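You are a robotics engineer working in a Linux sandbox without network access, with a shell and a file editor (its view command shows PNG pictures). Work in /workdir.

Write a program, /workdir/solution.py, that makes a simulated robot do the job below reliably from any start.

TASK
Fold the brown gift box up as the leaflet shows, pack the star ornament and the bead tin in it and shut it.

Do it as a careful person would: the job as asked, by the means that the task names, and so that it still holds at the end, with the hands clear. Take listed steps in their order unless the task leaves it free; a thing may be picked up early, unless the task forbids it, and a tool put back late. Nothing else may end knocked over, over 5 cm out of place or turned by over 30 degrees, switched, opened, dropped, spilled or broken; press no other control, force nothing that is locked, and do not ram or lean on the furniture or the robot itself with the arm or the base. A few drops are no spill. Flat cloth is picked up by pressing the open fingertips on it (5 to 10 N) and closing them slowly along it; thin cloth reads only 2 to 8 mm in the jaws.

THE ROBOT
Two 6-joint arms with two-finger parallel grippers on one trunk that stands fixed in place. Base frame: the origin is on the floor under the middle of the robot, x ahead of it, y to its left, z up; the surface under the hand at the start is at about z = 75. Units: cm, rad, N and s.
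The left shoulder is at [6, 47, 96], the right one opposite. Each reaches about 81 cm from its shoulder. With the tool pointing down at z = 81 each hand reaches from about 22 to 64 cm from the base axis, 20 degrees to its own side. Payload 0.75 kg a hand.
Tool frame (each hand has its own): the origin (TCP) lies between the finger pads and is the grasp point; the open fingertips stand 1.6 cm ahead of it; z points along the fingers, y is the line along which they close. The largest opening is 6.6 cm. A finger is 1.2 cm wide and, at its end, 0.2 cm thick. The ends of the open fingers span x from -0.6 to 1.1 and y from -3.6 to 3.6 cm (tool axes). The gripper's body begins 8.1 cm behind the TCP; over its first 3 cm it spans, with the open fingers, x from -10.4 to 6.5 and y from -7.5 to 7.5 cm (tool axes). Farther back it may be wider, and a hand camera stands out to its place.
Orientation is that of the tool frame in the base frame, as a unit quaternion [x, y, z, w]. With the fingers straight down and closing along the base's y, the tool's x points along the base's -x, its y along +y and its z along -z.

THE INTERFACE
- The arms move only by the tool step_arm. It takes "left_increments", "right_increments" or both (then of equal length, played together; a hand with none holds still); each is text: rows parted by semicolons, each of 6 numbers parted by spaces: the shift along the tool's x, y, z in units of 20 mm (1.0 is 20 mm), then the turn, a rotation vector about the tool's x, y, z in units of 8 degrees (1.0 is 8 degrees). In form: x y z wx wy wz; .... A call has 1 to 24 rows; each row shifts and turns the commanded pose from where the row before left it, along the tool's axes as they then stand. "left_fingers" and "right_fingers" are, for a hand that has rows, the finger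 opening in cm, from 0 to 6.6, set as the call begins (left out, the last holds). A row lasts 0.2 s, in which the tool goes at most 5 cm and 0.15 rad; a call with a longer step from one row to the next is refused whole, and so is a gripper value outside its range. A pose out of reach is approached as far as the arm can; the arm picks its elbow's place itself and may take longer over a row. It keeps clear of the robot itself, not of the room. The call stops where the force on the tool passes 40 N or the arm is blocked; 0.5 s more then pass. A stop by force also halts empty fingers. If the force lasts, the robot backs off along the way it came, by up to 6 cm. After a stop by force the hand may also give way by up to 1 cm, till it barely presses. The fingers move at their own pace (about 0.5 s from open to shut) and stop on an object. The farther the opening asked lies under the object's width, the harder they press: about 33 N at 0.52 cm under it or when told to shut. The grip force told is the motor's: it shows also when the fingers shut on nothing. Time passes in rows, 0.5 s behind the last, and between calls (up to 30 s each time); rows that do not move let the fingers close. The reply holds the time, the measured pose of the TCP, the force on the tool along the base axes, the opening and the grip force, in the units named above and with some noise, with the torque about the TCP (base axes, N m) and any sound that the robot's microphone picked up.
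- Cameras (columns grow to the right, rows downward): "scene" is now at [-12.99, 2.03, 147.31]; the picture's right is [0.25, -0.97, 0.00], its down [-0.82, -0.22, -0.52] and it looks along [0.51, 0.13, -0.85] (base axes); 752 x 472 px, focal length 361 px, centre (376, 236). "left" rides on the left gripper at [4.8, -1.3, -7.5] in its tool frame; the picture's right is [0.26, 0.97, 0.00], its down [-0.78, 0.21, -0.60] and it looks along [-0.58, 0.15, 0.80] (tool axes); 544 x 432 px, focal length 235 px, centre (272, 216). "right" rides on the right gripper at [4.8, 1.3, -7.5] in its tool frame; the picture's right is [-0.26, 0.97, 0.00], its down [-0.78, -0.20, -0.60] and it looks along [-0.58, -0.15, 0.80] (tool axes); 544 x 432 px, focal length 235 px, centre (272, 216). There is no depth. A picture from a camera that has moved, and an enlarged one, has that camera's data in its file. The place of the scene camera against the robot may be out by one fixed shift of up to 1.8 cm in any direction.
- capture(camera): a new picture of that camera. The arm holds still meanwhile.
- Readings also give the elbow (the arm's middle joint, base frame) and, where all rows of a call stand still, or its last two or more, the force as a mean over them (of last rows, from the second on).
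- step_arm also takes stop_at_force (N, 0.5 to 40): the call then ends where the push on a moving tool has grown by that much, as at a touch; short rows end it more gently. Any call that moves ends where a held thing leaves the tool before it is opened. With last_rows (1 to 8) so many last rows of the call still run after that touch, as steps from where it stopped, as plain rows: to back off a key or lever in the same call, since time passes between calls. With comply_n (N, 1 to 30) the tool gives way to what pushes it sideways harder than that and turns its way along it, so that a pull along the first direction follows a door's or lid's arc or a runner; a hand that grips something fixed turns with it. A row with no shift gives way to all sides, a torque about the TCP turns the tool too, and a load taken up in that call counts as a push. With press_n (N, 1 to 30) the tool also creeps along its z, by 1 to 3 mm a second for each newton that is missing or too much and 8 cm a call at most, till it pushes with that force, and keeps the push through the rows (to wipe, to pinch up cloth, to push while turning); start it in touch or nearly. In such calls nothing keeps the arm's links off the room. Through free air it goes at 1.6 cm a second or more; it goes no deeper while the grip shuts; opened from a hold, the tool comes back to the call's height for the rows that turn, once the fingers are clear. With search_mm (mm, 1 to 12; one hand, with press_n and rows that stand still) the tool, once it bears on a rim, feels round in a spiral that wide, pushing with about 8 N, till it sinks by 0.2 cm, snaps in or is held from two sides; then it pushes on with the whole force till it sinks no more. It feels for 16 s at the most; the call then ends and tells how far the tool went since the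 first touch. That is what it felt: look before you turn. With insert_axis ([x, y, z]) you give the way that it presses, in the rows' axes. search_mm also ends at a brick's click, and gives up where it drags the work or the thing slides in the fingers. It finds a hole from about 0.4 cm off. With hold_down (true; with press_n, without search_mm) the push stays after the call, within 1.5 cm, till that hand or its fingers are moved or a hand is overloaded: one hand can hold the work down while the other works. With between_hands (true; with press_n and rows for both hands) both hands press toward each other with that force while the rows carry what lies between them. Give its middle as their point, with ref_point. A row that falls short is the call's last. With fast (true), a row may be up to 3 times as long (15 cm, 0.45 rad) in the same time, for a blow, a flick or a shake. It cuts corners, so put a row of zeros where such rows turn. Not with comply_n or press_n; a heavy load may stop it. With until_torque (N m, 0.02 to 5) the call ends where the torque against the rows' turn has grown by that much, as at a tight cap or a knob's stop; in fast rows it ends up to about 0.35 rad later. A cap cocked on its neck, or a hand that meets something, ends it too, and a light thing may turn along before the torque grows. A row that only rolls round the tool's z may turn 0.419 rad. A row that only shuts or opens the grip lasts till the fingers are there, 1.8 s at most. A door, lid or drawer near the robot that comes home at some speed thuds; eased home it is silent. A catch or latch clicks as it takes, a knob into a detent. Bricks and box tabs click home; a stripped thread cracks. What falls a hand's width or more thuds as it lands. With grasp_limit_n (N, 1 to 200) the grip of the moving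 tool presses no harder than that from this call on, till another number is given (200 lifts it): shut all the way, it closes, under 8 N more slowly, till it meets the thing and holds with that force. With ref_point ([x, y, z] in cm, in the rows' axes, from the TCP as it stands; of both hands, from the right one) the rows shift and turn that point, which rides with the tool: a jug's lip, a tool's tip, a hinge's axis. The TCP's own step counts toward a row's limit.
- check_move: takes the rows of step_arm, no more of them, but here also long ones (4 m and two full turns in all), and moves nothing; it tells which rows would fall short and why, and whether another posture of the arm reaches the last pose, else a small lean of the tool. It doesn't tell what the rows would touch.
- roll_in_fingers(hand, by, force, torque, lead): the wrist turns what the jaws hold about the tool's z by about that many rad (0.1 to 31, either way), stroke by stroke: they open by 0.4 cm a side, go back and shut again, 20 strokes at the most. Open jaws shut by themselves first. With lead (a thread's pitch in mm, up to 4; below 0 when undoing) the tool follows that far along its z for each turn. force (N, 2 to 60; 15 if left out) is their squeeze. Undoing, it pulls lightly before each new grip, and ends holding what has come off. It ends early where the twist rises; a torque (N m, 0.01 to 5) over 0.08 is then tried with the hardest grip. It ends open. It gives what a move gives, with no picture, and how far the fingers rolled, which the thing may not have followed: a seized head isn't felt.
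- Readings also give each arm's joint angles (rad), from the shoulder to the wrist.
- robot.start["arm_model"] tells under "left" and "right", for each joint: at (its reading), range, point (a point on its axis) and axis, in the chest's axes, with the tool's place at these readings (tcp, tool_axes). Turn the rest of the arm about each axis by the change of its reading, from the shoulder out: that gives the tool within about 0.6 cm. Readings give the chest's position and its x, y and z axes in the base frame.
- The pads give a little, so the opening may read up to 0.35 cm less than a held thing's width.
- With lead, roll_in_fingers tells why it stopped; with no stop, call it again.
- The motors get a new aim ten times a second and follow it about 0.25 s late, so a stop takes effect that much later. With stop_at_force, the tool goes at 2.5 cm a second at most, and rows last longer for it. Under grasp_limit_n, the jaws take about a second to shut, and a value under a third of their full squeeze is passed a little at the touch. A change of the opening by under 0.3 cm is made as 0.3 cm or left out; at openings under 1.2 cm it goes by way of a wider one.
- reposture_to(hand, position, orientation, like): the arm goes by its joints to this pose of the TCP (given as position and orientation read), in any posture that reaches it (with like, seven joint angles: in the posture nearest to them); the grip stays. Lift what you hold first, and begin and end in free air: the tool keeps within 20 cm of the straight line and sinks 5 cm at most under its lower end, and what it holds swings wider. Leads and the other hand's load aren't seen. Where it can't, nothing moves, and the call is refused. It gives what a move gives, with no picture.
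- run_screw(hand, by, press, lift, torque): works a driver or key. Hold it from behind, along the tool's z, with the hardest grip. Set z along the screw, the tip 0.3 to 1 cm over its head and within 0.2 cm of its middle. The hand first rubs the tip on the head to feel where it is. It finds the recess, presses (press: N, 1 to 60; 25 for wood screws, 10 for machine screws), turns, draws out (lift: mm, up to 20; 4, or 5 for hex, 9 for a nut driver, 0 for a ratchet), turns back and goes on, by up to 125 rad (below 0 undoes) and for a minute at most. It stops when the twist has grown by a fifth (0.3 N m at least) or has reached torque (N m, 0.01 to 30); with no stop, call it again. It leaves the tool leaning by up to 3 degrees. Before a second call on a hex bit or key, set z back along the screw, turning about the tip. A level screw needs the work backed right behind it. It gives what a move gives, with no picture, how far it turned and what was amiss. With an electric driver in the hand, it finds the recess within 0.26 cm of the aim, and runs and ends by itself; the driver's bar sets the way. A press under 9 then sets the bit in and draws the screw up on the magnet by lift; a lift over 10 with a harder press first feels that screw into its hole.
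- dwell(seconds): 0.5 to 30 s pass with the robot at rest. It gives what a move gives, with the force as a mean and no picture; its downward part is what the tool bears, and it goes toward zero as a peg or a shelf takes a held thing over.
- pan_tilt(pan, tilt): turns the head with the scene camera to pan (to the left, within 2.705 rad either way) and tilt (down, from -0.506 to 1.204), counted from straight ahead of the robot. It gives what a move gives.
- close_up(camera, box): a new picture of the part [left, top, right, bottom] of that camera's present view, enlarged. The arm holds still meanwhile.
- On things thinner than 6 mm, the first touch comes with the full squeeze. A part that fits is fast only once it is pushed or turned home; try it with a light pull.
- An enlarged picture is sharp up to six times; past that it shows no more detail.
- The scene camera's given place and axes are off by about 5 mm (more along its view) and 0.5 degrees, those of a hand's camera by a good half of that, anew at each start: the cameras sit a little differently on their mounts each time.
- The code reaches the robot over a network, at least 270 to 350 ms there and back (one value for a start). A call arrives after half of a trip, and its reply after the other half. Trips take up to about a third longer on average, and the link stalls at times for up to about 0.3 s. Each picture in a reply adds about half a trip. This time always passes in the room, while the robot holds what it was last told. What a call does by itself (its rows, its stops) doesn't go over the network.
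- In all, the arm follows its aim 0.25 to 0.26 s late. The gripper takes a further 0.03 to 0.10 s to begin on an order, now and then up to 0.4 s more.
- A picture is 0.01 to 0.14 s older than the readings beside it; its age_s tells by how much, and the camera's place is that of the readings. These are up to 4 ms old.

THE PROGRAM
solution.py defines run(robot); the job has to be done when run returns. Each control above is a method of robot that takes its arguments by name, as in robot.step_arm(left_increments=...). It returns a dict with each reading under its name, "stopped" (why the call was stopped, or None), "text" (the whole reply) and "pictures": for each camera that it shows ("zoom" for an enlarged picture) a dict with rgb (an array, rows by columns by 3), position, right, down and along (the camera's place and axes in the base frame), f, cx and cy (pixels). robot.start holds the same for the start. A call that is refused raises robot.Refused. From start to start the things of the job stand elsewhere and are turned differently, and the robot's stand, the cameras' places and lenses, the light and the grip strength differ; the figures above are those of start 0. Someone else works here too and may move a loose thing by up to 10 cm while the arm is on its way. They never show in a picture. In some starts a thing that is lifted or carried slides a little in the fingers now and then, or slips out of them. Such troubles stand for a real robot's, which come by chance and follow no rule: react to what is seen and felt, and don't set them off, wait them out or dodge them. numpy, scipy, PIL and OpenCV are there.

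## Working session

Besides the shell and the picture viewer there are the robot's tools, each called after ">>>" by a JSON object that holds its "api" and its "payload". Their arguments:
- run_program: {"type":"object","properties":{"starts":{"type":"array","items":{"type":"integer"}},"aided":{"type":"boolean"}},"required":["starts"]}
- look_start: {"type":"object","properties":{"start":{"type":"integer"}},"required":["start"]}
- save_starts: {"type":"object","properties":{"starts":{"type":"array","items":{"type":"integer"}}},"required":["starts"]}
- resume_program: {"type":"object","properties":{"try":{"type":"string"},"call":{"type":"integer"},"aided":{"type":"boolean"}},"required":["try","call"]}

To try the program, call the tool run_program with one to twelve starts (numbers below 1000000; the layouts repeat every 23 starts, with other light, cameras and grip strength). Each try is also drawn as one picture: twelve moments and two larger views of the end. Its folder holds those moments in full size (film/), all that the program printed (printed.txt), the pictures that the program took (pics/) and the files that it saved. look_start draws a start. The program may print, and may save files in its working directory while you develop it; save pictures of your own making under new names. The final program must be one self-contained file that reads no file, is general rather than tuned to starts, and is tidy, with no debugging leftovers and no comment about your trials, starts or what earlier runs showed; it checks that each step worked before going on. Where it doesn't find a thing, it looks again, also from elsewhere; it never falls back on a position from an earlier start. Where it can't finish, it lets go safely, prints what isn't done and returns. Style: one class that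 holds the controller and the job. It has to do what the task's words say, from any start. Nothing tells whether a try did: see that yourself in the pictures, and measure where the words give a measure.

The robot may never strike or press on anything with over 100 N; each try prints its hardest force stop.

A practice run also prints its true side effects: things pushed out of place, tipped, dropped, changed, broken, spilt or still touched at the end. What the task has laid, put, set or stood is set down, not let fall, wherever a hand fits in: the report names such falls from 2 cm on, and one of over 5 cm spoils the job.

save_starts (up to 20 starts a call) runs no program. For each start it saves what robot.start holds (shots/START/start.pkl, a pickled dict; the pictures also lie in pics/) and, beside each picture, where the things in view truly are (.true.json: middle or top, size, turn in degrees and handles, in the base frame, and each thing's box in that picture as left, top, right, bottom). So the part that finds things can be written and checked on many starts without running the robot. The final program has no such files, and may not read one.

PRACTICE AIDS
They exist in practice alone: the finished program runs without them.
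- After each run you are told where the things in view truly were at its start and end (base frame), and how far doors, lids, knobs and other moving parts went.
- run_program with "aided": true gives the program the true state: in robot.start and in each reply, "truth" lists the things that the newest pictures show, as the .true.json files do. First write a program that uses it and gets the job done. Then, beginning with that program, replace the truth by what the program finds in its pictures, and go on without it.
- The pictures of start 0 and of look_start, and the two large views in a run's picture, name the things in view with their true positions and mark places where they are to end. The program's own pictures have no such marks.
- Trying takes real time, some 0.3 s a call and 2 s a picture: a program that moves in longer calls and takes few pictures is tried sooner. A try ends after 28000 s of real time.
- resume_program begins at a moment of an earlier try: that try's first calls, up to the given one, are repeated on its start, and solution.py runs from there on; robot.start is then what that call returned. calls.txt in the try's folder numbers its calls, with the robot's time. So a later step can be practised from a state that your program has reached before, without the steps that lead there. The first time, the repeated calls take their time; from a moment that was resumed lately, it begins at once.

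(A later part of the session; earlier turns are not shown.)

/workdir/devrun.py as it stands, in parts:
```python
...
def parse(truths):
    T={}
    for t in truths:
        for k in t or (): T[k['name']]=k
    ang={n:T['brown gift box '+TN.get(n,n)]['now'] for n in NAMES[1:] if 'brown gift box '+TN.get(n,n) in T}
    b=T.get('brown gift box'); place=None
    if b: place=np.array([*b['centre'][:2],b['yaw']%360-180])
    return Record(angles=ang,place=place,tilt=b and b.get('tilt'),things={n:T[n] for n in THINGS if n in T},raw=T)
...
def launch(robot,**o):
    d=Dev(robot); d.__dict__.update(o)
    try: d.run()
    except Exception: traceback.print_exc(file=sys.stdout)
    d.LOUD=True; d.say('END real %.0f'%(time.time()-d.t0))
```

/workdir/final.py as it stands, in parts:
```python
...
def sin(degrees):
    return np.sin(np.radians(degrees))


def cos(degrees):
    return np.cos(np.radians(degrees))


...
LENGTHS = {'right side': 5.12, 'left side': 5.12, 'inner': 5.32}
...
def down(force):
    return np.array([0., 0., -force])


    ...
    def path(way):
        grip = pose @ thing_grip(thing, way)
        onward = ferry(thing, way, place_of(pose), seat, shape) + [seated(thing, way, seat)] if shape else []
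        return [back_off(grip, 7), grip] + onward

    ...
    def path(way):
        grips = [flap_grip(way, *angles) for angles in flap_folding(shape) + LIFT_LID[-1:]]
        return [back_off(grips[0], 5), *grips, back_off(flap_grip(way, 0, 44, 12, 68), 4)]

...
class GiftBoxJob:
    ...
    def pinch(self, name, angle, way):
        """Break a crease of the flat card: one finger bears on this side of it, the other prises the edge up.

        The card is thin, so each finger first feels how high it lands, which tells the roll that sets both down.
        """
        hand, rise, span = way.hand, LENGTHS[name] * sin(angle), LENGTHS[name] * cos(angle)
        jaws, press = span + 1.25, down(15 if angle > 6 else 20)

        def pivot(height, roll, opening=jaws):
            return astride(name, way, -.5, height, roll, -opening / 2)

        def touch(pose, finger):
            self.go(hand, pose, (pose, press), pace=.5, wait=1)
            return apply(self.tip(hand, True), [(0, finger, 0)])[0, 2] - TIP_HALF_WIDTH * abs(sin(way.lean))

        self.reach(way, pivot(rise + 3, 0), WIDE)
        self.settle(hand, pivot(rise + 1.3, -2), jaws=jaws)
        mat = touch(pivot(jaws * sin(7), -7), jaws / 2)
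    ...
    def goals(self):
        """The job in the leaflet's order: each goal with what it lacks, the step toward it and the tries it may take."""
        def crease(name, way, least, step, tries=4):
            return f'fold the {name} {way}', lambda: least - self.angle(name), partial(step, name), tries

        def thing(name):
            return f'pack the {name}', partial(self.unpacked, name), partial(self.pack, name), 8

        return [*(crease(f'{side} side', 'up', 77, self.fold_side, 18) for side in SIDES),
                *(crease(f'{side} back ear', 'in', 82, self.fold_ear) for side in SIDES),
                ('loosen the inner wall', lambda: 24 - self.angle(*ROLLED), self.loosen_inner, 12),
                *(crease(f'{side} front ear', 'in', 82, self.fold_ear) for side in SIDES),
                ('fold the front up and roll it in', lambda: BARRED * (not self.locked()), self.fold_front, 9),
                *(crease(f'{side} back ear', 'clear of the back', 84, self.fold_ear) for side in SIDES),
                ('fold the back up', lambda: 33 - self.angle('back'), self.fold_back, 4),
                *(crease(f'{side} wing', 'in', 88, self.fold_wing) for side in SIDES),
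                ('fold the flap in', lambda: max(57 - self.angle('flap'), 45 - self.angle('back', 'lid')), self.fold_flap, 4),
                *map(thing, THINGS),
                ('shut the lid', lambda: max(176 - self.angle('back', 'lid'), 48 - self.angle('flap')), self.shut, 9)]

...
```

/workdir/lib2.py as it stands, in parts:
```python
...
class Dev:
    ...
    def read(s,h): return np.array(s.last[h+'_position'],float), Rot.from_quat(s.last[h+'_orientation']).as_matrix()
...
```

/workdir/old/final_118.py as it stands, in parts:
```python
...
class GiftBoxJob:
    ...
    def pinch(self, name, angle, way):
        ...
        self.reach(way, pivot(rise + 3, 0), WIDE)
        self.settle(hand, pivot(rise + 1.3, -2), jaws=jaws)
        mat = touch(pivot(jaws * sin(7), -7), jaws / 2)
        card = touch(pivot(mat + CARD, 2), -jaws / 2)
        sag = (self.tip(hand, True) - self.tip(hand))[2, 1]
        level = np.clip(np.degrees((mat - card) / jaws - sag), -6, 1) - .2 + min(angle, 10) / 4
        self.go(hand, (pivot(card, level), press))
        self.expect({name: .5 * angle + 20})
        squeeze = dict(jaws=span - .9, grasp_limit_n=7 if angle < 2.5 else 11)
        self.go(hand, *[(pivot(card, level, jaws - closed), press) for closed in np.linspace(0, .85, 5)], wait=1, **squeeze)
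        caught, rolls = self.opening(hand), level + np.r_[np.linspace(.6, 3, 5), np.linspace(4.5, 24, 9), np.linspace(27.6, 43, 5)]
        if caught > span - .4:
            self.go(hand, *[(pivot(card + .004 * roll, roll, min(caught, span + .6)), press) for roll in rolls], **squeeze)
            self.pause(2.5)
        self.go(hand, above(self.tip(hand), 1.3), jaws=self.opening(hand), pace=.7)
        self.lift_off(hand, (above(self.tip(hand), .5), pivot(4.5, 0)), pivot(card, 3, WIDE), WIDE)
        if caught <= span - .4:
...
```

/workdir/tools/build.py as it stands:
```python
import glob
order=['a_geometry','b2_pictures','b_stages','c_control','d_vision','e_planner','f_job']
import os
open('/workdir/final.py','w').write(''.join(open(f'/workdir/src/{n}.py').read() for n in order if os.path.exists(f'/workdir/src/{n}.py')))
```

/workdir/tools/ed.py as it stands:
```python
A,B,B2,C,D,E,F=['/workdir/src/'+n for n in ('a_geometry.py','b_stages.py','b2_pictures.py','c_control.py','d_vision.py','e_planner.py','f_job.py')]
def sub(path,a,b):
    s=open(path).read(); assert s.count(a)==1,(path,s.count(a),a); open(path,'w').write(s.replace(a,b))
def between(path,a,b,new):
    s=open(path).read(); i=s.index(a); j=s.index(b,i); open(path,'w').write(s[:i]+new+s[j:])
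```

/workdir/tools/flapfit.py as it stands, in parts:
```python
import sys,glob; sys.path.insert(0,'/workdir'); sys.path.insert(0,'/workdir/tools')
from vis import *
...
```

```bash
cd /workdir; cut -c1-170 runs/121_start306/log.txt | grep -v "fit \|lying\|GOAL\|anchor" | head -70
```

```text
[15 33s] BEGIN pinch right side [ 46.5   4.8 -33.7] cost 1.6 ['right -6 -15 0']
[20 72s]   move r op 6.59/0 r-2.1 tip [-10.38  -5.81   1.57] miss [-0.   0.2  0.3] F [-1  6 -2]
[21 74s]   move r op 6.59/0 r-2.0 tip [-10.42  -6.24   0.84] miss [-0.1 -0.2 -0.4] F [ 0 -1  1]
[22 75s]   move r op 6.59/0 r-2.1 tip [-10.47  -5.87   1.36] miss [-0.1  0.1  0.1] F [-1  0 -2]
[23 77s]   move r op 6.51/0 r-6.7 tip [-10.43  -6.17   0.23] miss [-0.1 -0.2 -0.3] F [ 0  0 20]
[24 80s]   move r op 6.55/0 r1.6 tip [-10.32  -5.96   0.26] miss [ 0.  0. -0.] F [-2  3 22]
[25 81s]   move r op 6.59/0 r-2.9 tip [-10.34  -5.97   0.01] miss [-0.  0.  0.] F [ 2 -7 25]
[26 83s]   move r op 6.01/6 r-3.0 tip [-10.65  -5.96   0.02] miss [-0.7  0.   0. ] F [-3  5 21]
[27 88s]   move r op 4.06/0 r38.6 tip [-9.14 -6.07  1.44] miss [ 0.1 -0.1 -0.7] F [-1 -1 21]
[29 91s] peek 1 held [ 46.5   4.7 -34. ] 0  | r op 4.06/0 r38.8 tip [-9.13 -6.08  1.43] miss [ 0.1 -0.1 -0.7] F [-1  0 21]
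[30 94s]   move r op 4.06/0 r39.0 tip [-9.26 -6.34  2.82] miss [ 0.  -0.3 -0.6] F [ 0  2 -3]
[35 103s] BEGIN pinch right side [ 46.1   4.9 -33.3] cost 3.6 ['right -6 -15 0']
[40 113s]   move r op 6.55/0 r-2.2 tip [-10.34  -6.21   1.04] miss [ 0.  -0.2 -0.3] F [ 0  7 -2]
[41 114s]   move r op 6.55/0 r-1.7 tip [-10.57  -6.15   1.13] miss [-0.2 -0.2 -0.2] F [ 0  2 -2]
[42 116s]   move r op 6.55/0 r-2.4 tip [-10.17  -6.08   1.19] miss [ 0.2 -0.1 -0.2] F [ 0  3 -2]
[43 118s]   move r op 6.47/0 r-6.5 tip [-10.38  -6.26   0.29] miss [-0.1 -0.3 -0.2] F [ 0  2 19]
[44 121s]   move r op 6.51/0 r1.5 tip [-10.3   -6.16   0.28] miss [ 0.  -0.2 -0.1] F [-1  2 22]
[45 122s]   move r op 6.55/0 r-2.9 tip [-10.34  -6.16   0.09] miss [-0.  -0.2  0.1] F [ 2 -5 25]
[46 124s]   move r op 6.16/6 r-2.9 tip [-10.52  -6.15   0.09] miss [-0.6 -0.2  0. ] F [-3  3 22]
[47 128s]   move r op 4.10/0 r39.1 tip [-8.97 -6.25  1.5 ] miss [ 0.3 -0.3 -0.7] F [ 0 -4 22]
[49 132s] peek 2 held [ 46.1   4.7 -33. ] 0  | r op 4.06/0 r39.1 tip [-8.96 -6.24  1.49] miss [ 0.3 -0.2 -0.7] F [ 0 -5 23]
[50 135s]   move r op 4.02/0 r39.2 tip [-9.09 -6.27  3.12] miss [ 0.2 -0.3 -0.3] F [ 1  5 -2]
[55 144s] BEGIN pinch right side [ 45.8   5.1 -33.1] cost 5.2 ['right -3 -22.5 0']
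[60 154s]   move r op 6.59/0 r-2.3 tip [-10.42  -3.18   1.2 ] miss [-0.1 -0.2 -0.2] F [-1  6 -2]
[61 155s]   move r op 6.59/0 r-1.7 tip [-10.31  -2.97   1.39] miss [0. 0. 0.] F [-1 -5  1]
[62 158s]   move r op 6.55/0 r-6.4 tip [-10.45  -3.17   0.44] miss [-0.1 -0.2 -0.2] F [ 1  1 18]
[63 160s]   move r op 6.55/0 r1.5 tip [-10.23  -3.14   0.42] miss [ 0.1 -0.1 -0.1] F [-1  4 20]
[64 161s]   move r op 6.59/0 r-2.9 tip [-10.27  -3.13   0.21] miss [ 0.1 -0.1  0. ] F [ 2 -7 25]
[65 164s]   move r op 6.12/6 r-2.8 tip [-10.46  -3.14   0.2 ] miss [-0.5 -0.1  0. ] F [-2  1 20]
[66 168s]   move r op 3.86/0 r39.0 tip [-8.79 -3.21  1.57] miss [ 0.4 -0.2 -0.7] F [-1 -3 21]
[68 172s] peek 3 held [ 45.8   4.8 -33. ] 0  | r op 3.86/0 r39.0 tip [-8.79 -3.21  1.56] miss [ 0.4 -0.2 -0.7] F [ 0 -5 22]
[69 174s]   move r op 3.74/0 r39.1 tip [-8.85 -2.99  3.34] miss [ 0.4  0.  -0.2] F [ 1  6 -3]
[74 183s] BEGIN pinch right side [ 45.5   5.3 -33. ] cost 6.8 ['right -6 -15 0']
[79 193s]   move r op 6.59/0 r-2.2 tip [-10.42  -5.9    1.41] miss [-0.1  0.1  0.1] F [ 0  6 -2]
[80 194s]   move r op 6.59/0 r-2.1 tip [-10.39  -5.96   1.34] miss [-0.1  0.   0. ] F [ 0 -5  1]
[81 197s]   move r op 6.51/0 r-6.6 tip [-10.46  -6.02   0.34] miss [-0.1 -0.  -0.2] F [ 0 -2 21]
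[82 200s]   move r op 6.55/0 r1.7 tip [-10.37  -5.84   0.38] miss [-0.   0.2 -0. ] F [-1  2 19]
[83 201s]   move r op 6.55/0 r-3.1 tip [-10.38  -5.9    0.15] miss [-0.   0.1  0.1] F [ 1 -4 28]
[84 203s]   move r op 5.81/6 r-3.1 tip [-10.77  -5.87   0.13] miss [-0.9  0.1  0. ] F [-2  3 22]
[85 207s]   move r op 3.90/0 r38.4 tip [-9.39 -5.93  1.53] miss [-0.1  0.1 -0.7] F [-2 -1 21]
[87 211s] peek 4 held [ 45.2   5.4 -33. ] 0  | r op 3.90/0 r38.8 tip [-9.38 -5.94  1.54] miss [-0.1  0.1 -0.7] F [-1 -1 21]
[88 214s]   move r op 3.86/0 r38.6 tip [-9.07 -6.14  3.2 ] miss [ 0.2 -0.1 -0.3] F [-1  4 -2]
[93 223s] END real 134
```

```bash
cd /workdir; cat > solution.py <<'E'
import sys; sys.path.insert(0,'/workdir')
from devrun import launch
def run(robot): launch(robot,REPAIR=False,STOP='ear',DETAIL=('pinch',),TRIES=4,TRIM=0.,SQ=11)
E
```

```text
(no output)
```

>>> {"api": "run_program", "payload": {"starts": [306], "aided": true}}

```text
start 306: the program ran to its end; ended at 229 s after 93 calls; force stops 0; side effects: none; picture: runs/122_start306/film.png
truly, at the start (base frame, cm): brown gift box middle [46.9, 4.2, 75.1], turned 146.0 degrees; star ornament middle [32.1, 28.1, 76.4], turned -81.0 degrees; brown gift box inside top [46.8, 4.1, 75.3], turned 146.0 degrees; bead tin middle [41.4, 28.0, 76.4], turned -91.0 degrees; folded yellow t-shirt middle [40.0, 46.5, 78.1], turned -89.0 degrees; brown gift box right back ear middle [32.4, 1.1, 75.1], turned to 0.0 degrees (shut 90.0, open 0.0); brown gift box right lid wing middle [27.4, -8.2, 75.1], turned to 0.0 degrees (shut 90.0, open 0.0); folded red t-shirt middle [41.0, 46.9, 76.0], turned -91.0 degrees; brown gift box back wall middle [40.9, -4.7, 75.1], turned to -0.0 degrees (shut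 90.0, open 0.0); brown gift box lid middle [35.1, -13.1, 75.1], turned to 0.0 degrees (shut 90.0, open 0.0); ornament board middle [36.9, 28.0, 75.3], turned -91.0 degrees; brown gift box right side middle [38.4, 9.9, 75.1], turned to -0.0 degrees (shut 90.0, open 0.0); brown gift box lid flap middle [29.7, -21.2, 75.1], turned to 0.0 degrees (shut 90.0, open 0.0); brown gift box right front ear middle [44.5, 18.8, 75.1], turned to -0.0 degrees (shut 90.0, open 0.0); brown gift box left lid wing middle [42.5, -18.5, 75.1], turned to 0.0 degrees (shut 90.0, open 0.0); brown gift box left back ear middle [49.3, -10.3, 75.1], turned to 0.0 degrees (shut 90.0, open 0.0)
truly, at the end (base frame, cm): brown gift box middle [45.9, 0.2, 75.2], turned 143.0 degrees; star ornament middle [32.1, 28.1, 76.4], turned -81.0 degrees; brown gift box inside top [45.8, 0.1, 75.3], turned 143.0 degrees; bead tin middle [41.4, 28.0, 76.4], turned -91.0 degrees; folded yellow t-shirt middle [40.0, 46.5, 78.1], turned -89.0 degrees; paint dabber middle [39.0, -34.5, 78.9], turned 90.0 degrees; folded red t-shirt middle [41.0, 46.9, 76.0], turned -91.0 degrees; ornament board middle [36.9, 28.0, 75.3], turned -91.0 degrees; brown gift box lid flap middle [27.4, -24.2, 75.2], turned to 0.0 degrees (shut 90.0, open 0.0); orange beaker middle [49.0, -36.0, 77.3], turned 90.0 degrees; brown gift box left lid wing middle [40.4, -22.2, 75.2], turned to 1.1 degrees (shut 90.0, open 0.0); brown gift box lid middle [33.3, -16.4, 75.1], turned to 0.1 degrees (shut 90.0, open 0.0); brown gift box right lid wing middle [25.8, -11.2, 75.2], turned to 0.0 degrees (shut 90.0, open 0.0); brown gift box right front ear middle [45.8, 13.9, 77.6], turned to -0.0 degrees (shut 90.0, open 0.0)
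truly, parts that move: brown gift box right back ear turns from 90 (shut) to 0 (open) degrees: 0 at the start, 0 to 0.4 on the way, 0.4 at the end; brown gift box right lid wing turns from 90 (shut) to 0 (open) degrees: 0 at the start, 0 to 0 on the way, 0 at the end; brown gift box back wall turns from 90 (shut) to 0 (open) degrees: -0 at the start, -0.6 to 0.3 on the way, -0.2 at the end; brown gift box lid turns from 90 (shut) to 0 (open) degrees: 0 at the start, -0.3 to 0.3 on the way, 0.1 at the end; brown gift box right side turns from 90 (shut) to 0 (open) degrees: -0 at the start, -0 to 126.3 on the way, 73.8 at the end; brown gift box lid flap turns from 90 (shut) to 0 (open) degrees: 0 at the start, 0 to 0 on the way, 0 at the end; brown gift box right front ear turns from 90 (shut) to 0 (open) degrees: -0 at the start, -0 to -0 on the way, -0 at the end; brown gift box left lid wing turns from 90 (shut) to 0 (open) degrees: 0 at the start, 0 to 1.1 on the way, 1.1 at the end
Not done: fold the right side up; fold the left side up; fold the right back ear in; fold the left back ear in; loosen the inner wall; fold the right front ear in; fold the left front ear in; fold the front up and roll it in; fold the right back ear clear of the back; fold the left back ear clear of the back; fold the back up; fold the right wing in; fold the left wing in; fold the flap in; pack the star ornament; pack the bead tin; shut the lid
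[93 228s] END real 138
```

```bash
cd /workdir; cut -c1-170 runs/122_start306/log.txt | grep -v "lying\|GOAL\|anchor" | awk '/BEGIN|peek|fit .* sr/ || / op [45]\.| op 6\.[0-3]/' | head -50; grep -v "^\s*$" runs/118_start306/calls.txt | wc -l
```

```text
[15 33s] BEGIN pinch right side [ 46.6   4.8 -33.8] cost 1.6 ['right -6 -15 0']
[26 83s]   move r op 5.62/10 r-2.6 tip [-9.86 -6.02  0.  ] miss [ 0.1 -0.  -0. ] F [ 0  0 22]
[27 88s]   move r op 4.17/0 r40.1 tip [-8.6  -6.14  1.45] miss [ 0.6 -0.1 -0.7] F [ 0 -2 22]
[29 91s] peek 1 held [ 46.9   4.4 -34. ] 0  | r op 4.13/0 r40.2 tip [-8.59 -6.14  1.45] miss [ 0.6 -0.1 -0.7] F [ 0 -2 23]
[30 93s]   move r op 4.02/0 r40.2 tip [-8.8  -6.39  2.7 ] miss [ 0.4 -0.4 -0.7] F [ 1  3 -2]
[35 102s] fit 5 sr 0s true [ 46.8   4.2 -34. ] perr [-0.3  0.5  0.3]  | Rs=0(+0)
[35 102s] BEGIN pinch right side [ 46.5   4.7 -33.7] cost 3.6 ['right -6 -15 0']
[45 122s]   move r op 5.69/9 r-2.6 tip [-9.83 -6.28  0.13] miss [ 0.1 -0.3 -0. ] F [ 0 -2 22]
[46 126s]   move r op 4.76/12 r39.9 tip [-9.58 -6.36  1.79] miss [-0.4 -0.4 -0.5] F [-1 -7 25]
[48 130s] peek 2 held [ 46.8   4.2 -34. ] 0 Rs=43 | r op 4.76/12 r40.1 tip [-9.56 -6.35  1.81] miss [-0.3 -0.3 -0.4] F [-2 -7 25]
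[49 132s]   move r op 4.80/0 r40.3 tip [-9.06 -6.34  3.12] miss [ 0.2 -0.3 -0.4] F [ 1  5 -2]
[54 141s] fit 7 sr 0s true [ 46.8   4.1 -34. ] perr [-0.3  0.5  0.3]  | Rs=20(-1)
[54 141s] BEGIN pinch right side [ 46.5   4.6 -33.7] cost 3.6 ['right -6 -15 0']
[59 153s]   move r op 6.01/0 r-6.4 tip [-10.12  -6.03   0.32] miss [ 0.1 -0.  -0.2] F [ 2  2 14]
[60 155s]   move r op 6.04/0 r1.7 tip [-10.05  -6.06   0.34] miss [ 0.1 -0.1 -0.1] F [ 0 -2 16]
[61 156s]   move r op 6.08/0 r-0.1 tip [-10.07  -6.04   0.24] miss [ 0.1 -0.  -0. ] F [ 1 -5 20]
[62 159s]   move r op 5.26/10 r-0.0 tip [-9.77 -6.05  0.28] miss [ 0.  -0.1  0. ] F [-2  2 16]
[63 164s]   move r op 4.49/9 r42.5 tip [-9.35 -6.12  1.81] miss [-0.4 -0.1 -0.4] F [-2 -5 19]
[65 168s] peek 3 held [ 46.8   4.1 -34. ] 0 Rs=64 | r op 4.49/10 r42.6 tip [-9.34 -6.11  1.82] miss [-0.4 -0.1 -0.4] F [-2 -4 19]
[66 170s]   move r op 4.49/0 r42.7 tip [-8.72 -6.1   3.15] miss [ 0.3 -0.1 -0.3] F [ 1  7 -3]
[71 180s] fit 9 sr 0s true [ 47.    3.9 -34. ] perr [-0.3  0.6  0.6]  | Rs=34(-1)
[71 180s] BEGIN pinch right side [ 46.7   4.5 -33.4] cost 4.8 ['right -6 -15 0']
[77 190s]   move r op 5.30/0 r0.1 tip [-9.89 -5.62  4.44] miss [0.1 0.4 0.7] F [-1  2 -3]
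[78 192s]   move r op 5.30/0 r0.2 tip [-9.93 -5.97  3.56] miss [ 0.   0.  -0.2] F [ 0 -4  1]
[79 193s]   move r op 5.30/0 r-0.1 tip [-9.81 -5.81  4.  ] miss [0.1 0.2 0.3] F [-1  7 -1]
[80 195s]   move r op 5.30/0 r-0.1 tip [-9.81 -6.06  0.37] miss [ 0.1 -0.1 -0.1] F [ 0 -1  1]
[87 213s] peek 4 held [ 47.1  -1.6 -38. ] 0 Rs=126 | r op 0.35/3 r42.2 tip [-5.46 -6.42  0.45] miss [ 0.2 -0.4 -1.3] F [-1 -3 13]
[93 228s] fit 11 sr 0s true [ 45.9   0.2 -37. ] perr [-0.2  0.7  0.1]  | Rs=74(-1)
1146
```

```bash
cd /workdir; python - <<'E'
import sys; sys.path.insert(0,'/workdir/tools')
from ed import *
sub(F,"""        The card is thin, so each finger first feels how high it lands, which tells the roll that sets both down.
        \"\"\"
        hand, rise, span = way.hand, LENGTHS[name] * sin(angle), LENGTHS[name] * cos(angle)
        jaws, press = span + 1.25, down(15 if angle > 6 else 20)
""","""        The card is thin, so each finger first feels how high it lands, which tells the roll that sets both down.
        An edge that slips away from a gentle squeeze is tried with a firm one, and so on by turns.
        \"\"\"
        hand, rise, span = way.hand, LENGTHS[name] * sin(angle), LENGTHS[name] * cos(angle)
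        jaws, press = span + 1.25, down(15 if angle > 6 else 20)
        gentle = angle < 2.5 and len(self.stages['pinch', name].failures) % 2 == 0
""")
sub(F,"grasp_limit_n=7 if angle < 2.5 else 11","grasp_limit_n=7 if gentle else 11")
sub(F,"'up', 77, self.fold_side, 18)","'up', 77, self.fold_side, 36)")
sub(F,"self.loosen_inner, 12)","self.loosen_inner, 24)")
E
python tools/build.py; diff final.py old/final_118.py; cp final.py solution.py; cp final.py old/final_123.py; cp -r src old/src_123; python -c "import ast;ast.parse(open('solution.py').read())"
```

```text
1718d1717
<         An edge that slips away from a gentle squeeze is tried with a firm one, and so on by turns.
1722d1720
<         gentle = angle < 2.5 and len(self.stages['pinch', name].failures) % 2 == 0
1739c1737
<         squeeze = dict(jaws=span - .9, grasp_limit_n=7 if gentle else 11)
---
>         squeeze = dict(jaws=span - .9, grasp_limit_n=7 if angle < 2.5 else 11)
2132c2130
<         return [*(crease(f'{side} side', 'up', 77, self.fold_side, 36) for side in SIDES),
---
>         return [*(crease(f'{side} side', 'up', 77, self.fold_side, 18) for side in SIDES),
2134c2132
<                 ('loosen the inner wall', lambda: 24 - self.angle(*ROLLED), self.loosen_inner, 24),
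---
>                 ('loosen the inner wall', lambda: 24 - self.angle(*ROLLED), self.loosen_inner, 12),
```

>>> {"api": "run_program", "payload": {"starts": [306,321,322,323,324,325,326,327,328,330,331,332]}}

```text
start 306: the program ran to its end; ended at 1862 s after 842 calls; force stops 0; side effects: none; picture: runs/123_start306/film.png
truly, at the start (base frame, cm): brown gift box middle [46.9, 4.2, 75.1], turned 146.0 degrees; star ornament middle [32.1, 28.1, 76.4], turned -81.0 degrees; brown gift box inside top [46.8, 4.1, 75.3], turned 146.0 degrees; bead tin middle [41.4, 28.0, 76.4], turned -91.0 degrees; folded yellow t-shirt middle [40.0, 46.5, 78.1], turned -89.0 degrees; brown gift box right back ear middle [32.4, 1.1, 75.1], turned to 0.0 degrees (shut 90.0, open 0.0); brown gift box right lid wing middle [27.4, -8.2, 75.1], turned to 0.0 degrees (shut 90.0, open 0.0); folded red t-shirt middle [41.0, 46.9, 76.0], turned -91.0 degrees; brown gift box back wall middle [40.9, -4.7, 75.1], turned to -0.0 degrees (shut 90.0, open 0.0); brown gift box lid middle [35.1, -13.1, 75.1], turned to 0.0 degrees (shut 90.0, open 0.0); ornament board middle [36.9, 28.0, 75.3], turned -91.0 degrees; brown gift box right side middle [38.4, 9.9, 75.1], turned to -0.0 degrees (shut 90.0, open 0.0); brown gift box lid flap middle [29.7, -21.2, 75.1], turned to 0.0 degrees (shut 90.0, open 0.0); brown gift box right front ear middle [44.5, 18.8, 75.1], turned to -0.0 degrees (shut 90.0, open 0.0); brown gift box left lid wing middle [42.5, -18.5, 75.1], turned to 0.0 degrees (shut 90.0, open 0.0); brown gift box left back ear middle [49.3, -10.3, 75.1], turned to 0.0 degrees (shut 90.0, open 0.0)
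truly, at the end (base frame, cm): brown gift box middle [41.1, 8.3, 75.1], turned -172.0 degrees; brown gift box inside top [41.1, 8.1, 75.3], turned -172.0 degrees; folded yellow t-shirt middle [40.0, 46.5, 78.1], turned -89.0 degrees; paint dabber middle [39.0, -34.5, 78.9], turned 90.0 degrees; folded red t-shirt middle [41.0, 46.9, 76.0], turned -91.0 degrees; ornament board middle [36.9, 28.0, 75.3], turned -91.0 degrees; orange beaker middle [49.0, -36.0, 77.3], turned 90.0 degrees; brown gift box wall top middle [40.1, 16.0, 80.3], turned to 89.7 degrees (shut 90.0, open 0.0); brown gift box front wall middle [40.0, 16.4, 77.7], turned to 89.4 degrees (shut 90.0, open 0.0); brown gift box inner wall middle [40.1, 15.7, 77.7], turned to 89.5 degrees (shut 90.0, open 0.0); brown gift box lid flap middle [40.2, 15.2, 77.9], turned to 86.3 degrees (shut 90.0, open 0.0); brown gift box right side middle [33.5, 7.3, 77.7], turned to 90.5 degrees (shut 90.0, open 0.0); brown gift box right lid wing middle [34.0, 6.9, 78.1], turned to 89.6 degrees (shut 90.0, open 0.0); brown gift box lid middle [41.2, 7.6, 80.1], turned to 93.4 degrees (shut 90.0, open 0.0)
truly, parts that move: brown gift box right back ear turns from 90 (shut) to 0 (open) degrees: 0 at the start, -7.1 to 147.1 on the way, 89.5 at the end; brown gift box right lid wing turns from 90 (shut) to 0 (open) degrees: 0 at the start, 0 to 152.7 on the way, 89.6 at the end; brown gift box back wall turns from 90 (shut) to 0 (open) degrees: -0 at the start, -1.5 to 90.5 on the way, 87.6 at the end; brown gift box lid turns from 90 (shut) to 0 (open) degrees: 0 at the start, -0.8 to 93.4 on the way, 93.4 at the end; brown gift box right side turns from 90 (shut) to 0 (open) degrees: -0 at the start, -0 to 139.6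 on the way, 90.5 at the end; brown gift box lid flap turns from 90 (shut) to 0 (open) degrees: 0 at the start, -35.2 to 115.9 on the way, 86.3 at the end; brown gift box right front ear turns from 90 (shut) to 0 (open) degrees: -0 at the start, -6.9 to 147.4 on the way, 89.6 at the end; brown gift box left lid wing turns from 90 (shut) to 0 (open) degrees: 0 at the start, 0 to 152.8 on the way, 89.4 at the end
The box is folded, packed and shut.

start 321: the program ran to its end; ended at 1380 s after 610 calls; force stops 0; side effects: none; picture: runs/123_start321/film.png
truly, at the start (base frame, cm): brown gift box middle [43.1, -4.7, 75.1], turned -145.0 degrees; star ornament middle [42.8, 23.8, 76.4], turned -95.0 degrees; brown gift box inside top [43.2, -4.8, 75.3], turned -145.0 degrees; bead tin middle [51.8, 21.5, 76.4], turned -105.0 degrees; ornament board middle [47.4, 22.7, 75.3], turned -105.0 degrees; brown gift box inner wall middle [33.6, 8.7, 75.1], turned to 0.0 degrees (shut 90.0, open 0.0); folded yellow t-shirt middle [40.0, 41.5, 78.1], turned -89.0 degrees; brown gift box wall top middle [35.2, 6.4, 75.1], turned to -0.0 degrees (shut 90.0, open 0.0); brown gift box left front ear middle [45.2, 10.0, 75.1], turned to -0.0 degrees (shut 90.0, open 0.0); brown gift box right front ear middle [28.5, -1.8, 75.1], turned to -0.0 degrees (shut 90.0, open 0.0); brown gift box front wall middle [36.9, 4.0, 75.1], turned to -0.0 degrees (shut 90.0, open 0.0); folded red t-shirt middle [41.0, 41.9, 76.0], turned -91.0 degrees; brown gift box right side middle [34.7, -10.6, 75.1], turned to -0.0 degrees (shut 90.0, open 0.0); brown gift box right back ear middle [40.9, -19.3, 75.1], turned to 0.0 degrees (shut 90.0, open 0.0); brown gift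 box left side middle [51.4, 1.2, 75.1], turned to -0.0 degrees (shut 90.0, open 0.0); brown gift box back wall middle [49.3, -13.5, 75.1], turned to -0.0 degrees (shut 90.0, open 0.0)
truly, at the end (base frame, cm): brown gift box middle [34.9, 3.4, 75.1], turned -180.0 degrees; brown gift box inside top [34.9, 3.2, 75.3], turned -180.0 degrees; folded yellow t-shirt middle [40.0, 41.5, 78.1], turned -89.0 degrees; paint dabber middle [39.0, -39.5, 78.9], turned 90.0 degrees; folded red t-shirt middle [41.0, 41.9, 76.0], turned -91.0 degrees; orange beaker middle [49.0, -41.0, 77.3], turned 90.0 degrees; brown gift box wall top middle [34.9, 11.3, 80.3], turned to 88.7 degrees (shut 90.0, open 0.0); brown gift box front wall middle [34.9, 11.6, 77.7], turned to 89.4 degrees (shut 90.0, open 0.0); ornament board middle [47.4, 21.9, 75.3], turned -103.0 degrees; brown gift box inner wall middle [34.9, 10.9, 77.7], turned to 90.5 degrees (shut 90.0, open 0.0); brown gift box lid flap middle [34.9, 10.4, 78.2], turned to 87.2 degrees (shut 90.0, open 0.0)
truly, parts that move: brown gift box inner wall turns from 90 (shut) to 0 (open) degrees: 0 at the start, 0 to 137.6 on the way, 90.5 at the end; brown gift box wall top turns from 90 (shut) to 0 (open) degrees: -0 at the start, -0.3 to 90.2 on the way, 88.7 at the end; brown gift box left front ear turns from 90 (shut) to 0 (open) degrees: -0 at the start, -4.2 to 147.4 on the way, 89.6 at the end; brown gift box right front ear turns from 90 (shut) to 0 (open) degrees: -0 at the start, -0.8 to 147.8 on the way, 89.6 at the end; brown gift box front wall turns from 90 (shut) to 0 (open) degrees: -0 at the start, -2.2 to 90.6 on the way, 89.4 at the end; brown gift box right side turns from 90 (shut) to 0 (open) degrees: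 -0 at the start, -0 to 134.8 on the way, 89.3 at the end; brown gift box right back ear turns from 90 (shut) to 0 (open) degrees: 0 at the start, -1.4 to 144.8 on the way, 89.5 at the end; brown gift box left side turns from 90 (shut) to 0 (open) degrees: -0 at the start, -0 to 137.7 on the way, 89.3 at the end
Trying to fold the right side up: the box has moved.
The box is folded, packed and shut.

start 322: the program ran to its end; ended at 1500 s after 674 calls; force stops 0; side effects: none; picture: runs/123_start322/film.png
truly, at the start (base frame, cm): brown gift box middle [42.7, -3.7, 75.1], turned 168.0 degrees; star ornament middle [35.1, 19.8, 76.4], turned -58.0 degrees; brown gift box inside top [42.7, -3.9, 75.3], turned 168.0 degrees; bead tin middle [43.7, 23.2, 76.4], turned -68.0 degrees; folded yellow t-shirt middle [40.0, 41.5, 78.1], turned -89.0 degrees; brown gift box right back ear middle [30.6, -12.1, 75.1], turned to 0.0 degrees (shut 90.0, open 0.0); folded red t-shirt middle [41.0, 41.9, 76.0], turned -91.0 degrees; brown gift box right side middle [32.7, -1.6, 75.1], turned to -0.0 degrees (shut 90.0, open 0.0); brown gift box back wall middle [40.5, -14.2, 75.1], turned to -0.0 degrees (shut 90.0, open 0.0); brown gift box right lid wing middle [29.4, -22.6, 75.1], turned to 0.0 degrees (shut 90.0, open 0.0); brown gift box lid middle [38.4, -24.2, 75.1], turned to 0.0 degrees (shut 90.0, open 0.0); ornament board middle [39.5, 21.5, 75.3], turned -68.0 degrees; brown gift box left back ear middle [50.5, -16.3, 75.1], turned to 0.0 degrees (shut 90.0, open 0.0); brown gift box right front ear middle [35.0, 8.9, 75.1], turned to -0.0 degrees (shut 90.0, open 0.0); brown gift box left side middle [52.7, -5.8, 75.1], turned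 to -0.0 degrees (shut 90.0, open 0.0); blue t-shirt middle [65.6, 45.0, 77.8], its own corners (two of the hem, then the upper outer ends) [[63.8, 38.7, 75.2], [72.5, 41.6, 75.2], [75.2, 44.6, 75.1], [57.4, 40.6, 75.1]], the middle of its top edge [67.7, 55.0, 75.2], 20% lying open
truly, at the end (base frame, cm): brown gift box middle [34.9, 2.8, 75.1], turned -172.0 degrees; brown gift box inside top [35.0, 2.7, 75.3], turned -172.0 degrees; folded yellow t-shirt middle [40.0, 41.5, 78.1], turned -89.0 degrees; paint dabber middle [39.0, -39.5, 78.9], turned 90.0 degrees; folded red t-shirt middle [41.0, 41.9, 76.0], turned -91.0 degrees; orange beaker middle [49.0, -41.0, 77.3], turned 90.0 degrees; ornament board middle [39.5, 21.6, 75.3], turned -69.0 degrees; brown gift box wall top middle [33.8, 10.6, 80.2], turned to 92.7 degrees (shut 90.0, open 0.0); brown gift box front wall middle [33.8, 11.0, 77.7], turned to 89.5 degrees (shut 90.0, open 0.0); brown gift box inner wall middle [33.9, 10.2, 77.7], turned to 86.5 degrees (shut 90.0, open 0.0); brown gift box lid flap middle [34.0, 9.8, 78.1], turned to 87.0 degrees (shut 90.0, open 0.0)
truly, parts that move: brown gift box right back ear turns from 90 (shut) to 0 (open) degrees: 0 at the start, -3.3 to 147.3 on the way, 89.5 at the end; brown gift box right side turns from 90 (shut) to 0 (open) degrees: -0 at the start, -0 to 136.9 on the way, 90.4 at the end; brown gift box back wall turns from 90 (shut) to 0 (open) degrees: -0 at the start, -1.7 to 90.5 on the way, 87.5 at the end; brown gift box right lid wing turns from 90 (shut) to 0 (open) degrees: 0 at the start, 0 to 151.9 on the way, 88.8 at the end; brown gift box lid turns from 90 (shut) to 0 (open) degrees: 0 at the start, -0.8 to 92.7 on the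 way, 92.7 at the end; brown gift box left back ear turns from 90 (shut) to 0 (open) degrees: 0 at the start, -0.6 to 147.1 on the way, 89.5 at the end; brown gift box right front ear turns from 90 (shut) to 0 (open) degrees: -0 at the start, -3.1 to 146.7 on the way, 89.6 at the end; brown gift box left side turns from 90 (shut) to 0 (open) degrees: -0 at the start, -0 to 134.2 on the way, 90.2 at the end
The box is folded, packed and shut.

start 323: the program ran to its end; ended at 1612 s after 739 calls; force stops 0; side effects: none; picture: runs/123_start323/film.png
truly, at the start (base frame, cm): brown gift box middle [50.9, -16.4, 75.1], turned -176.0 degrees; star ornament middle [41.8, 10.1, 76.4], turned -79.0 degrees; brown gift box inside top [50.9, -16.6, 75.3], turned -176.0 degrees; bead tin middle [51.1, 10.4, 76.4], turned -89.0 degrees; brown gift box right side middle [40.7, -17.1, 75.1], turned to -0.0 degrees (shut 90.0, open 0.0); brown gift box right front ear middle [40.0, -6.4, 75.1], turned to -0.0 degrees (shut 90.0, open 0.0); brown gift box right back ear middle [41.4, -27.8, 75.1], turned to 0.0 degrees (shut 90.0, open 0.0); ornament board middle [46.6, 10.2, 75.3], turned -89.0 degrees; brown gift box front wall middle [50.2, -5.7, 75.1], turned to -0.0 degrees (shut 90.0, open 0.0); folded yellow t-shirt middle [45.0, 26.5, 78.1], turned -89.0 degrees; brown gift box wall top middle [50.0, -2.8, 75.1], turned to -0.0 degrees (shut 90.0, open 0.0); brown gift box back wall middle [51.6, -27.1, 75.1], turned to -0.0 degrees (shut 90.0, open 0.0); brown gift box inner wall middle [49.8, 0.0, 75.1], turned to 0.0 degrees (shut 90.0, open 0.0); brown gift box right lid wing middle [43.2, -38.3, 75.1], turned to 0.0 degrees (shut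 90.0, open 0.0); folded red t-shirt middle [46.0, 27.0, 76.0], turned -91.0 degrees; brown gift box left side middle [61.1, -15.7, 75.1], turned to -0.0 degrees (shut 90.0, open 0.0)
truly, at the end (base frame, cm): brown gift box middle [40.2, -7.3, 75.1], turned -173.0 degrees; brown gift box inside top [40.2, -7.4, 75.3], turned -173.0 degrees; paint dabber middle [44.0, -54.5, 78.9], turned 90.0 degrees; folded yellow t-shirt middle [45.0, 26.5, 78.1], turned -89.0 degrees; folded red t-shirt middle [46.0, 27.0, 76.0], turned -91.0 degrees; brown gift box right back ear middle [36.4, -15.7, 77.7], turned to 89.5 degrees (shut 90.0, open 0.0); brown gift box back wall middle [41.2, -15.5, 77.7], turned to 87.5 degrees (shut 90.0, open 0.0); orange beaker middle [54.0, -56.0, 77.3], turned 90.0 degrees; brown gift box right lid wing middle [33.1, -8.6, 78.3], turned to 89.3 degrees (shut 90.0, open 0.0); brown gift box right side middle [32.6, -8.3, 77.7], turned to 90.4 degrees (shut 90.0, open 0.0); brown gift box lid middle [40.3, -8.0, 80.2], turned to 92.7 degrees (shut 90.0, open 0.0)
truly, parts that move: brown gift box right side turns from 90 (shut) to 0 (open) degrees: -0 at the start, -0 to 140 on the way, 90.4 at the end; brown gift box right front ear turns from 90 (shut) to 0 (open) degrees: -0 at the start, -7.6 to 142.2 on the way, 89.6 at the end; brown gift box right back ear turns from 90 (shut) to 0 (open) degrees: 0 at the start, -7.8 to 148 on the way, 89.5 at the end; brown gift box front wall turns from 90 (shut) to 0 (open) degrees: -0 at the start, -0.7 to 90.7 on the way, 89.4 at the end; brown gift box wall top turns from 90 (shut) to 0 (open) degrees: -0 at the start, -0.1 to 92.9 on the way, 91.7 at the end; brown gift box back wall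 turns from 90 (shut) to 0 (open) degrees: -0 at the start, -1.4 to 90.5 on the way, 87.5 at the end; brown gift box inner wall turns from 90 (shut) to 0 (open) degrees: 0 at the start, 0 to 137.8 on the way, 87.5 at the end; brown gift box right lid wing turns from 90 (shut) to 0 (open) degrees: 0 at the start, 0 to 152.6 on the way, 89.3 at the end
Trying to loosen the inner wall: the box has moved.
The box is folded, packed and shut.

start 324: the program ran to its end; ended at 1596 s after 734 calls; force stops 0; side effects: none; picture: runs/123_start324/film.png
truly, at the start (base frame, cm): brown gift box middle [44.9, -12.9, 75.1], turned -170.0 degrees; star ornament middle [35.8, 12.6, 76.4], turned -78.0 degrees; brown gift box inside top [44.9, -13.1, 75.3], turned -170.0 degrees; bead tin middle [45.1, 12.9, 76.4], turned -88.0 degrees; brown gift box right side middle [34.8, -14.6, 75.1], turned to -0.0 degrees (shut 90.0, open 0.0); brown gift box right back ear middle [36.6, -25.1, 75.1], turned to 0.0 degrees (shut 90.0, open 0.0); brown gift box back wall middle [46.7, -23.5, 75.1], turned to -0.0 degrees (shut 90.0, open 0.0); brown gift box right front ear middle [33.1, -4.0, 75.1], turned to -0.0 degrees (shut 90.0, open 0.0); brown gift box right lid wing middle [39.4, -35.4, 75.1], turned to 0.0 degrees (shut 90.0, open 0.0); brown gift box front wall middle [43.1, -2.3, 75.1], turned to -0.0 degrees (shut 90.0, open 0.0); brown gift box lid middle [48.4, -33.5, 75.1], turned to 0.0 degrees (shut 90.0, open 0.0); brown gift box left side middle [55.0, -11.2, 75.1], turned to -0.0 degrees (shut 90.0, open 0.0); brown gift box left back ear middle [56.7, -21.8, 75.1], turned to 0.0 degrees (shut 90.0, open 0.0); brown gift box wall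 top middle [42.7, 0.5, 75.1], turned to -0.0 degrees (shut 90.0, open 0.0); brown gift box inner wall middle [42.2, 3.3, 75.1], turned to 0.0 degrees (shut 90.0, open 0.0); ornament board middle [40.6, 12.8, 75.3], turned -88.0 degrees
truly, at the end (base frame, cm): brown gift box middle [40.6, -5.2, 75.1], turned -179.0 degrees; brown gift box inside top [40.6, -5.3, 75.3], turned -179.0 degrees; paint dabber middle [39.0, -49.5, 78.9], turned 90.0 degrees; folded yellow t-shirt middle [40.0, 31.5, 78.1], turned -89.0 degrees; folded red t-shirt middle [41.0, 31.9, 76.0], turned -91.0 degrees; orange beaker middle [49.0, -51.0, 77.3], turned 90.0 degrees; brown gift box right back ear middle [35.9, -13.1, 77.7], turned to 89.4 degrees (shut 90.0, open 0.0); brown gift box back wall middle [40.8, -13.4, 77.7], turned to 87.5 degrees (shut 90.0, open 0.0); ornament board middle [40.6, 12.8, 75.3], turned -88.0 degrees
truly, parts that move: brown gift box right side turns from 90 (shut) to 0 (open) degrees: -0 at the start, -0 to 133.2 on the way, 89.6 at the end; brown gift box right back ear turns from 90 (shut) to 0 (open) degrees: 0 at the start, 0 to 147.8 on the way, 89.4 at the end; brown gift box back wall turns from 90 (shut) to 0 (open) degrees: -0 at the start, -2.1 to 90.5 on the way, 87.5 at the end; brown gift box right front ear turns from 90 (shut) to 0 (open) degrees: -0 at the start, -0.1 to 148.2 on the way, 89.6 at the end; brown gift box right lid wing turns from 90 (shut) to 0 (open) degrees: 0 at the start, 0 to 153.2 on the way, 91 at the end; brown gift box front wall turns from 90 (shut) to 0 (open) degrees: -0 at the start, -2.6 to 90.7 on the way, 89.4 at the end; brown gift box lid turns from 90 (shut) to 0 (open) degrees: 0 at the start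, -0.7 to 92.6 on the way, 92.5 at the end; brown gift box left side turns from 90 (shut) to 0 (open) degrees: -0 at the start, -0 to 132.5 on the way, 90.8 at the end
The box is folded, packed and shut.

start 325: the program ran to its end; ended at 1743 s after 832 calls; force stops 0; side effects: none; picture: runs/123_start325/film.png
truly, at the start (base frame, cm): brown gift box middle [41.8, -22.1, 75.1], turned -147.0 degrees; star ornament middle [38.1, 6.5, 76.4], turned -69.0 degrees; brown gift box inside top [41.8, -22.2, 75.3], turned -147.0 degrees; bead tin middle [47.2, 8.3, 76.4], turned -79.0 degrees; ornament board middle [42.8, 7.4, 75.3], turned -79.0 degrees; brown gift box inner wall middle [32.7, -8.3, 75.1], turned to 0.0 degrees (shut 90.0, open 0.0); brown gift box wall top middle [34.3, -10.7, 75.1], turned to -0.0 degrees (shut 90.0, open 0.0); brown gift box left front ear middle [44.4, -7.5, 75.1], turned to -0.0 degrees (shut 90.0, open 0.0); brown gift box front wall middle [35.9, -13.1, 75.1], turned to -0.0 degrees (shut 90.0, open 0.0); brown gift box right side middle [33.2, -27.7, 75.1], turned to -0.0 degrees (shut 90.0, open 0.0); folded yellow t-shirt middle [40.0, 26.5, 78.1], turned -89.0 degrees; brown gift box right front ear middle [27.3, -18.7, 75.1], turned to -0.0 degrees (shut 90.0, open 0.0); brown gift box right back ear middle [39.1, -36.6, 75.1], turned to 0.0 degrees (shut 90.0, open 0.0); folded red t-shirt middle [41.0, 27.0, 76.0], turned -91.0 degrees; brown gift box back wall middle [47.6, -31.1, 75.1], turned to -0.0 degrees (shut 90.0, open 0.0); brown gift box left side middle [50.3, -16.5, 75.1], turned to -0.0 degrees (shut 90.0, open 0.0)
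truly, at the end (base frame, cm): brown gift box middle [36.8, -8.5, 75.1], turned -173.0 degrees; brown gift box inside top [36.8, -8.7, 75.3], turned -173.0 degrees; paint dabber middle [39.0, -54.5, 78.9], turned 90.0 degrees; folded yellow t-shirt middle [40.0, 26.5, 78.1], turned -89.0 degrees; folded red t-shirt middle [41.0, 27.0, 76.0], turned -91.0 degrees; brown gift box right back ear middle [33.1, -16.9, 77.7], turned to 89.5 degrees (shut 90.0, open 0.0); orange beaker middle [49.0, -56.0, 77.3], turned 90.0 degrees; brown gift box back wall middle [37.8, -16.7, 77.7], turned to 87.5 degrees (shut 90.0, open 0.0); brown gift box right lid wing middle [29.7, -9.8, 78.2], turned to 91.1 degrees (shut 90.0, open 0.0); brown gift box right side middle [29.2, -9.4, 77.7], turned to 90.8 degrees (shut 90.0, open 0.0); brown gift box lid middle [36.9, -9.2, 80.2], turned to 92.8 degrees (shut 90.0, open 0.0)
truly, parts that move: brown gift box inner wall turns from 90 (shut) to 0 (open) degrees: 0 at the start, 0 to 137.5 on the way, 89.2 at the end; brown gift box wall top turns from 90 (shut) to 0 (open) degrees: -0 at the start, -0.1 to 94.3 on the way, 90 at the end; brown gift box left front ear turns from 90 (shut) to 0 (open) degrees: -0 at the start, -1.5 to 143.7 on the way, 89.6 at the end; brown gift box front wall turns from 90 (shut) to 0 (open) degrees: -0 at the start, -1.7 to 90.6 on the way, 89.5 at the end; brown gift box right side turns from 90 (shut) to 0 (open) degrees: -0 at the start, -0 to 134.7 on the way, 90.8 at the end; brown gift box right front ear turns from 90 (shut) to 0 (open) degrees: -0 at the start, -2 to 143 on the way, 89.6 at the end; brown gift box right back ear turns from 90 (shut) to 0 (open) degrees: 0 at the start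, -0.6 to 148.9 on the way, 89.5 at the end; brown gift box back wall turns from 90 (shut) to 0 (open) degrees: -0 at the start, -1.7 to 90.5 on the way, 87.5 at the end
The box is folded, packed and shut.

start 326: the program ran to its end; ended at 1454 s after 669 calls; force stops 0; side effects: none; picture: runs/123_start326/film.png
truly, at the start (base frame, cm): brown gift box middle [43.4, -6.1, 75.1], turned 166.0 degrees; star ornament middle [37.6, 19.4, 76.4], turned -81.0 degrees; brown gift box inside top [43.4, -6.3, 75.3], turned 166.0 degrees; bead tin middle [46.8, 19.3, 76.4], turned -91.0 degrees; brown gift box right side middle [33.5, -3.7, 75.1], turned to -0.0 degrees (shut 90.0, open 0.0); brown gift box right back ear middle [30.9, -14.0, 75.1], turned to 0.0 degrees (shut 90.0, open 0.0); brown gift box back wall middle [40.8, -16.5, 75.1], turned to -0.0 degrees (shut 90.0, open 0.0); brown gift box right front ear middle [36.1, 6.8, 75.1], turned to -0.0 degrees (shut 90.0, open 0.0); folded yellow t-shirt middle [40.0, 36.5, 78.1], turned -89.0 degrees; brown gift box front wall middle [46.0, 4.3, 75.1], turned to -0.0 degrees (shut 90.0, open 0.0); brown gift box right lid wing middle [29.4, -24.5, 75.1], turned to 0.0 degrees (shut 90.0, open 0.0); brown gift box left side middle [53.3, -8.6, 75.1], turned to -0.0 degrees (shut 90.0, open 0.0); folded red t-shirt middle [41.0, 36.9, 76.0], turned -91.0 degrees; brown gift box lid middle [38.4, -26.4, 75.1], turned to 0.0 degrees (shut 90.0, open 0.0); brown gift box wall top middle [46.7, 7.1, 75.1], turned to -0.0 degrees (shut 90.0, open 0.0); brown gift box left back ear middle [50.7, -19.0, 75.1], turned to 0.0 degrees (shut 90.0, open 0.0)
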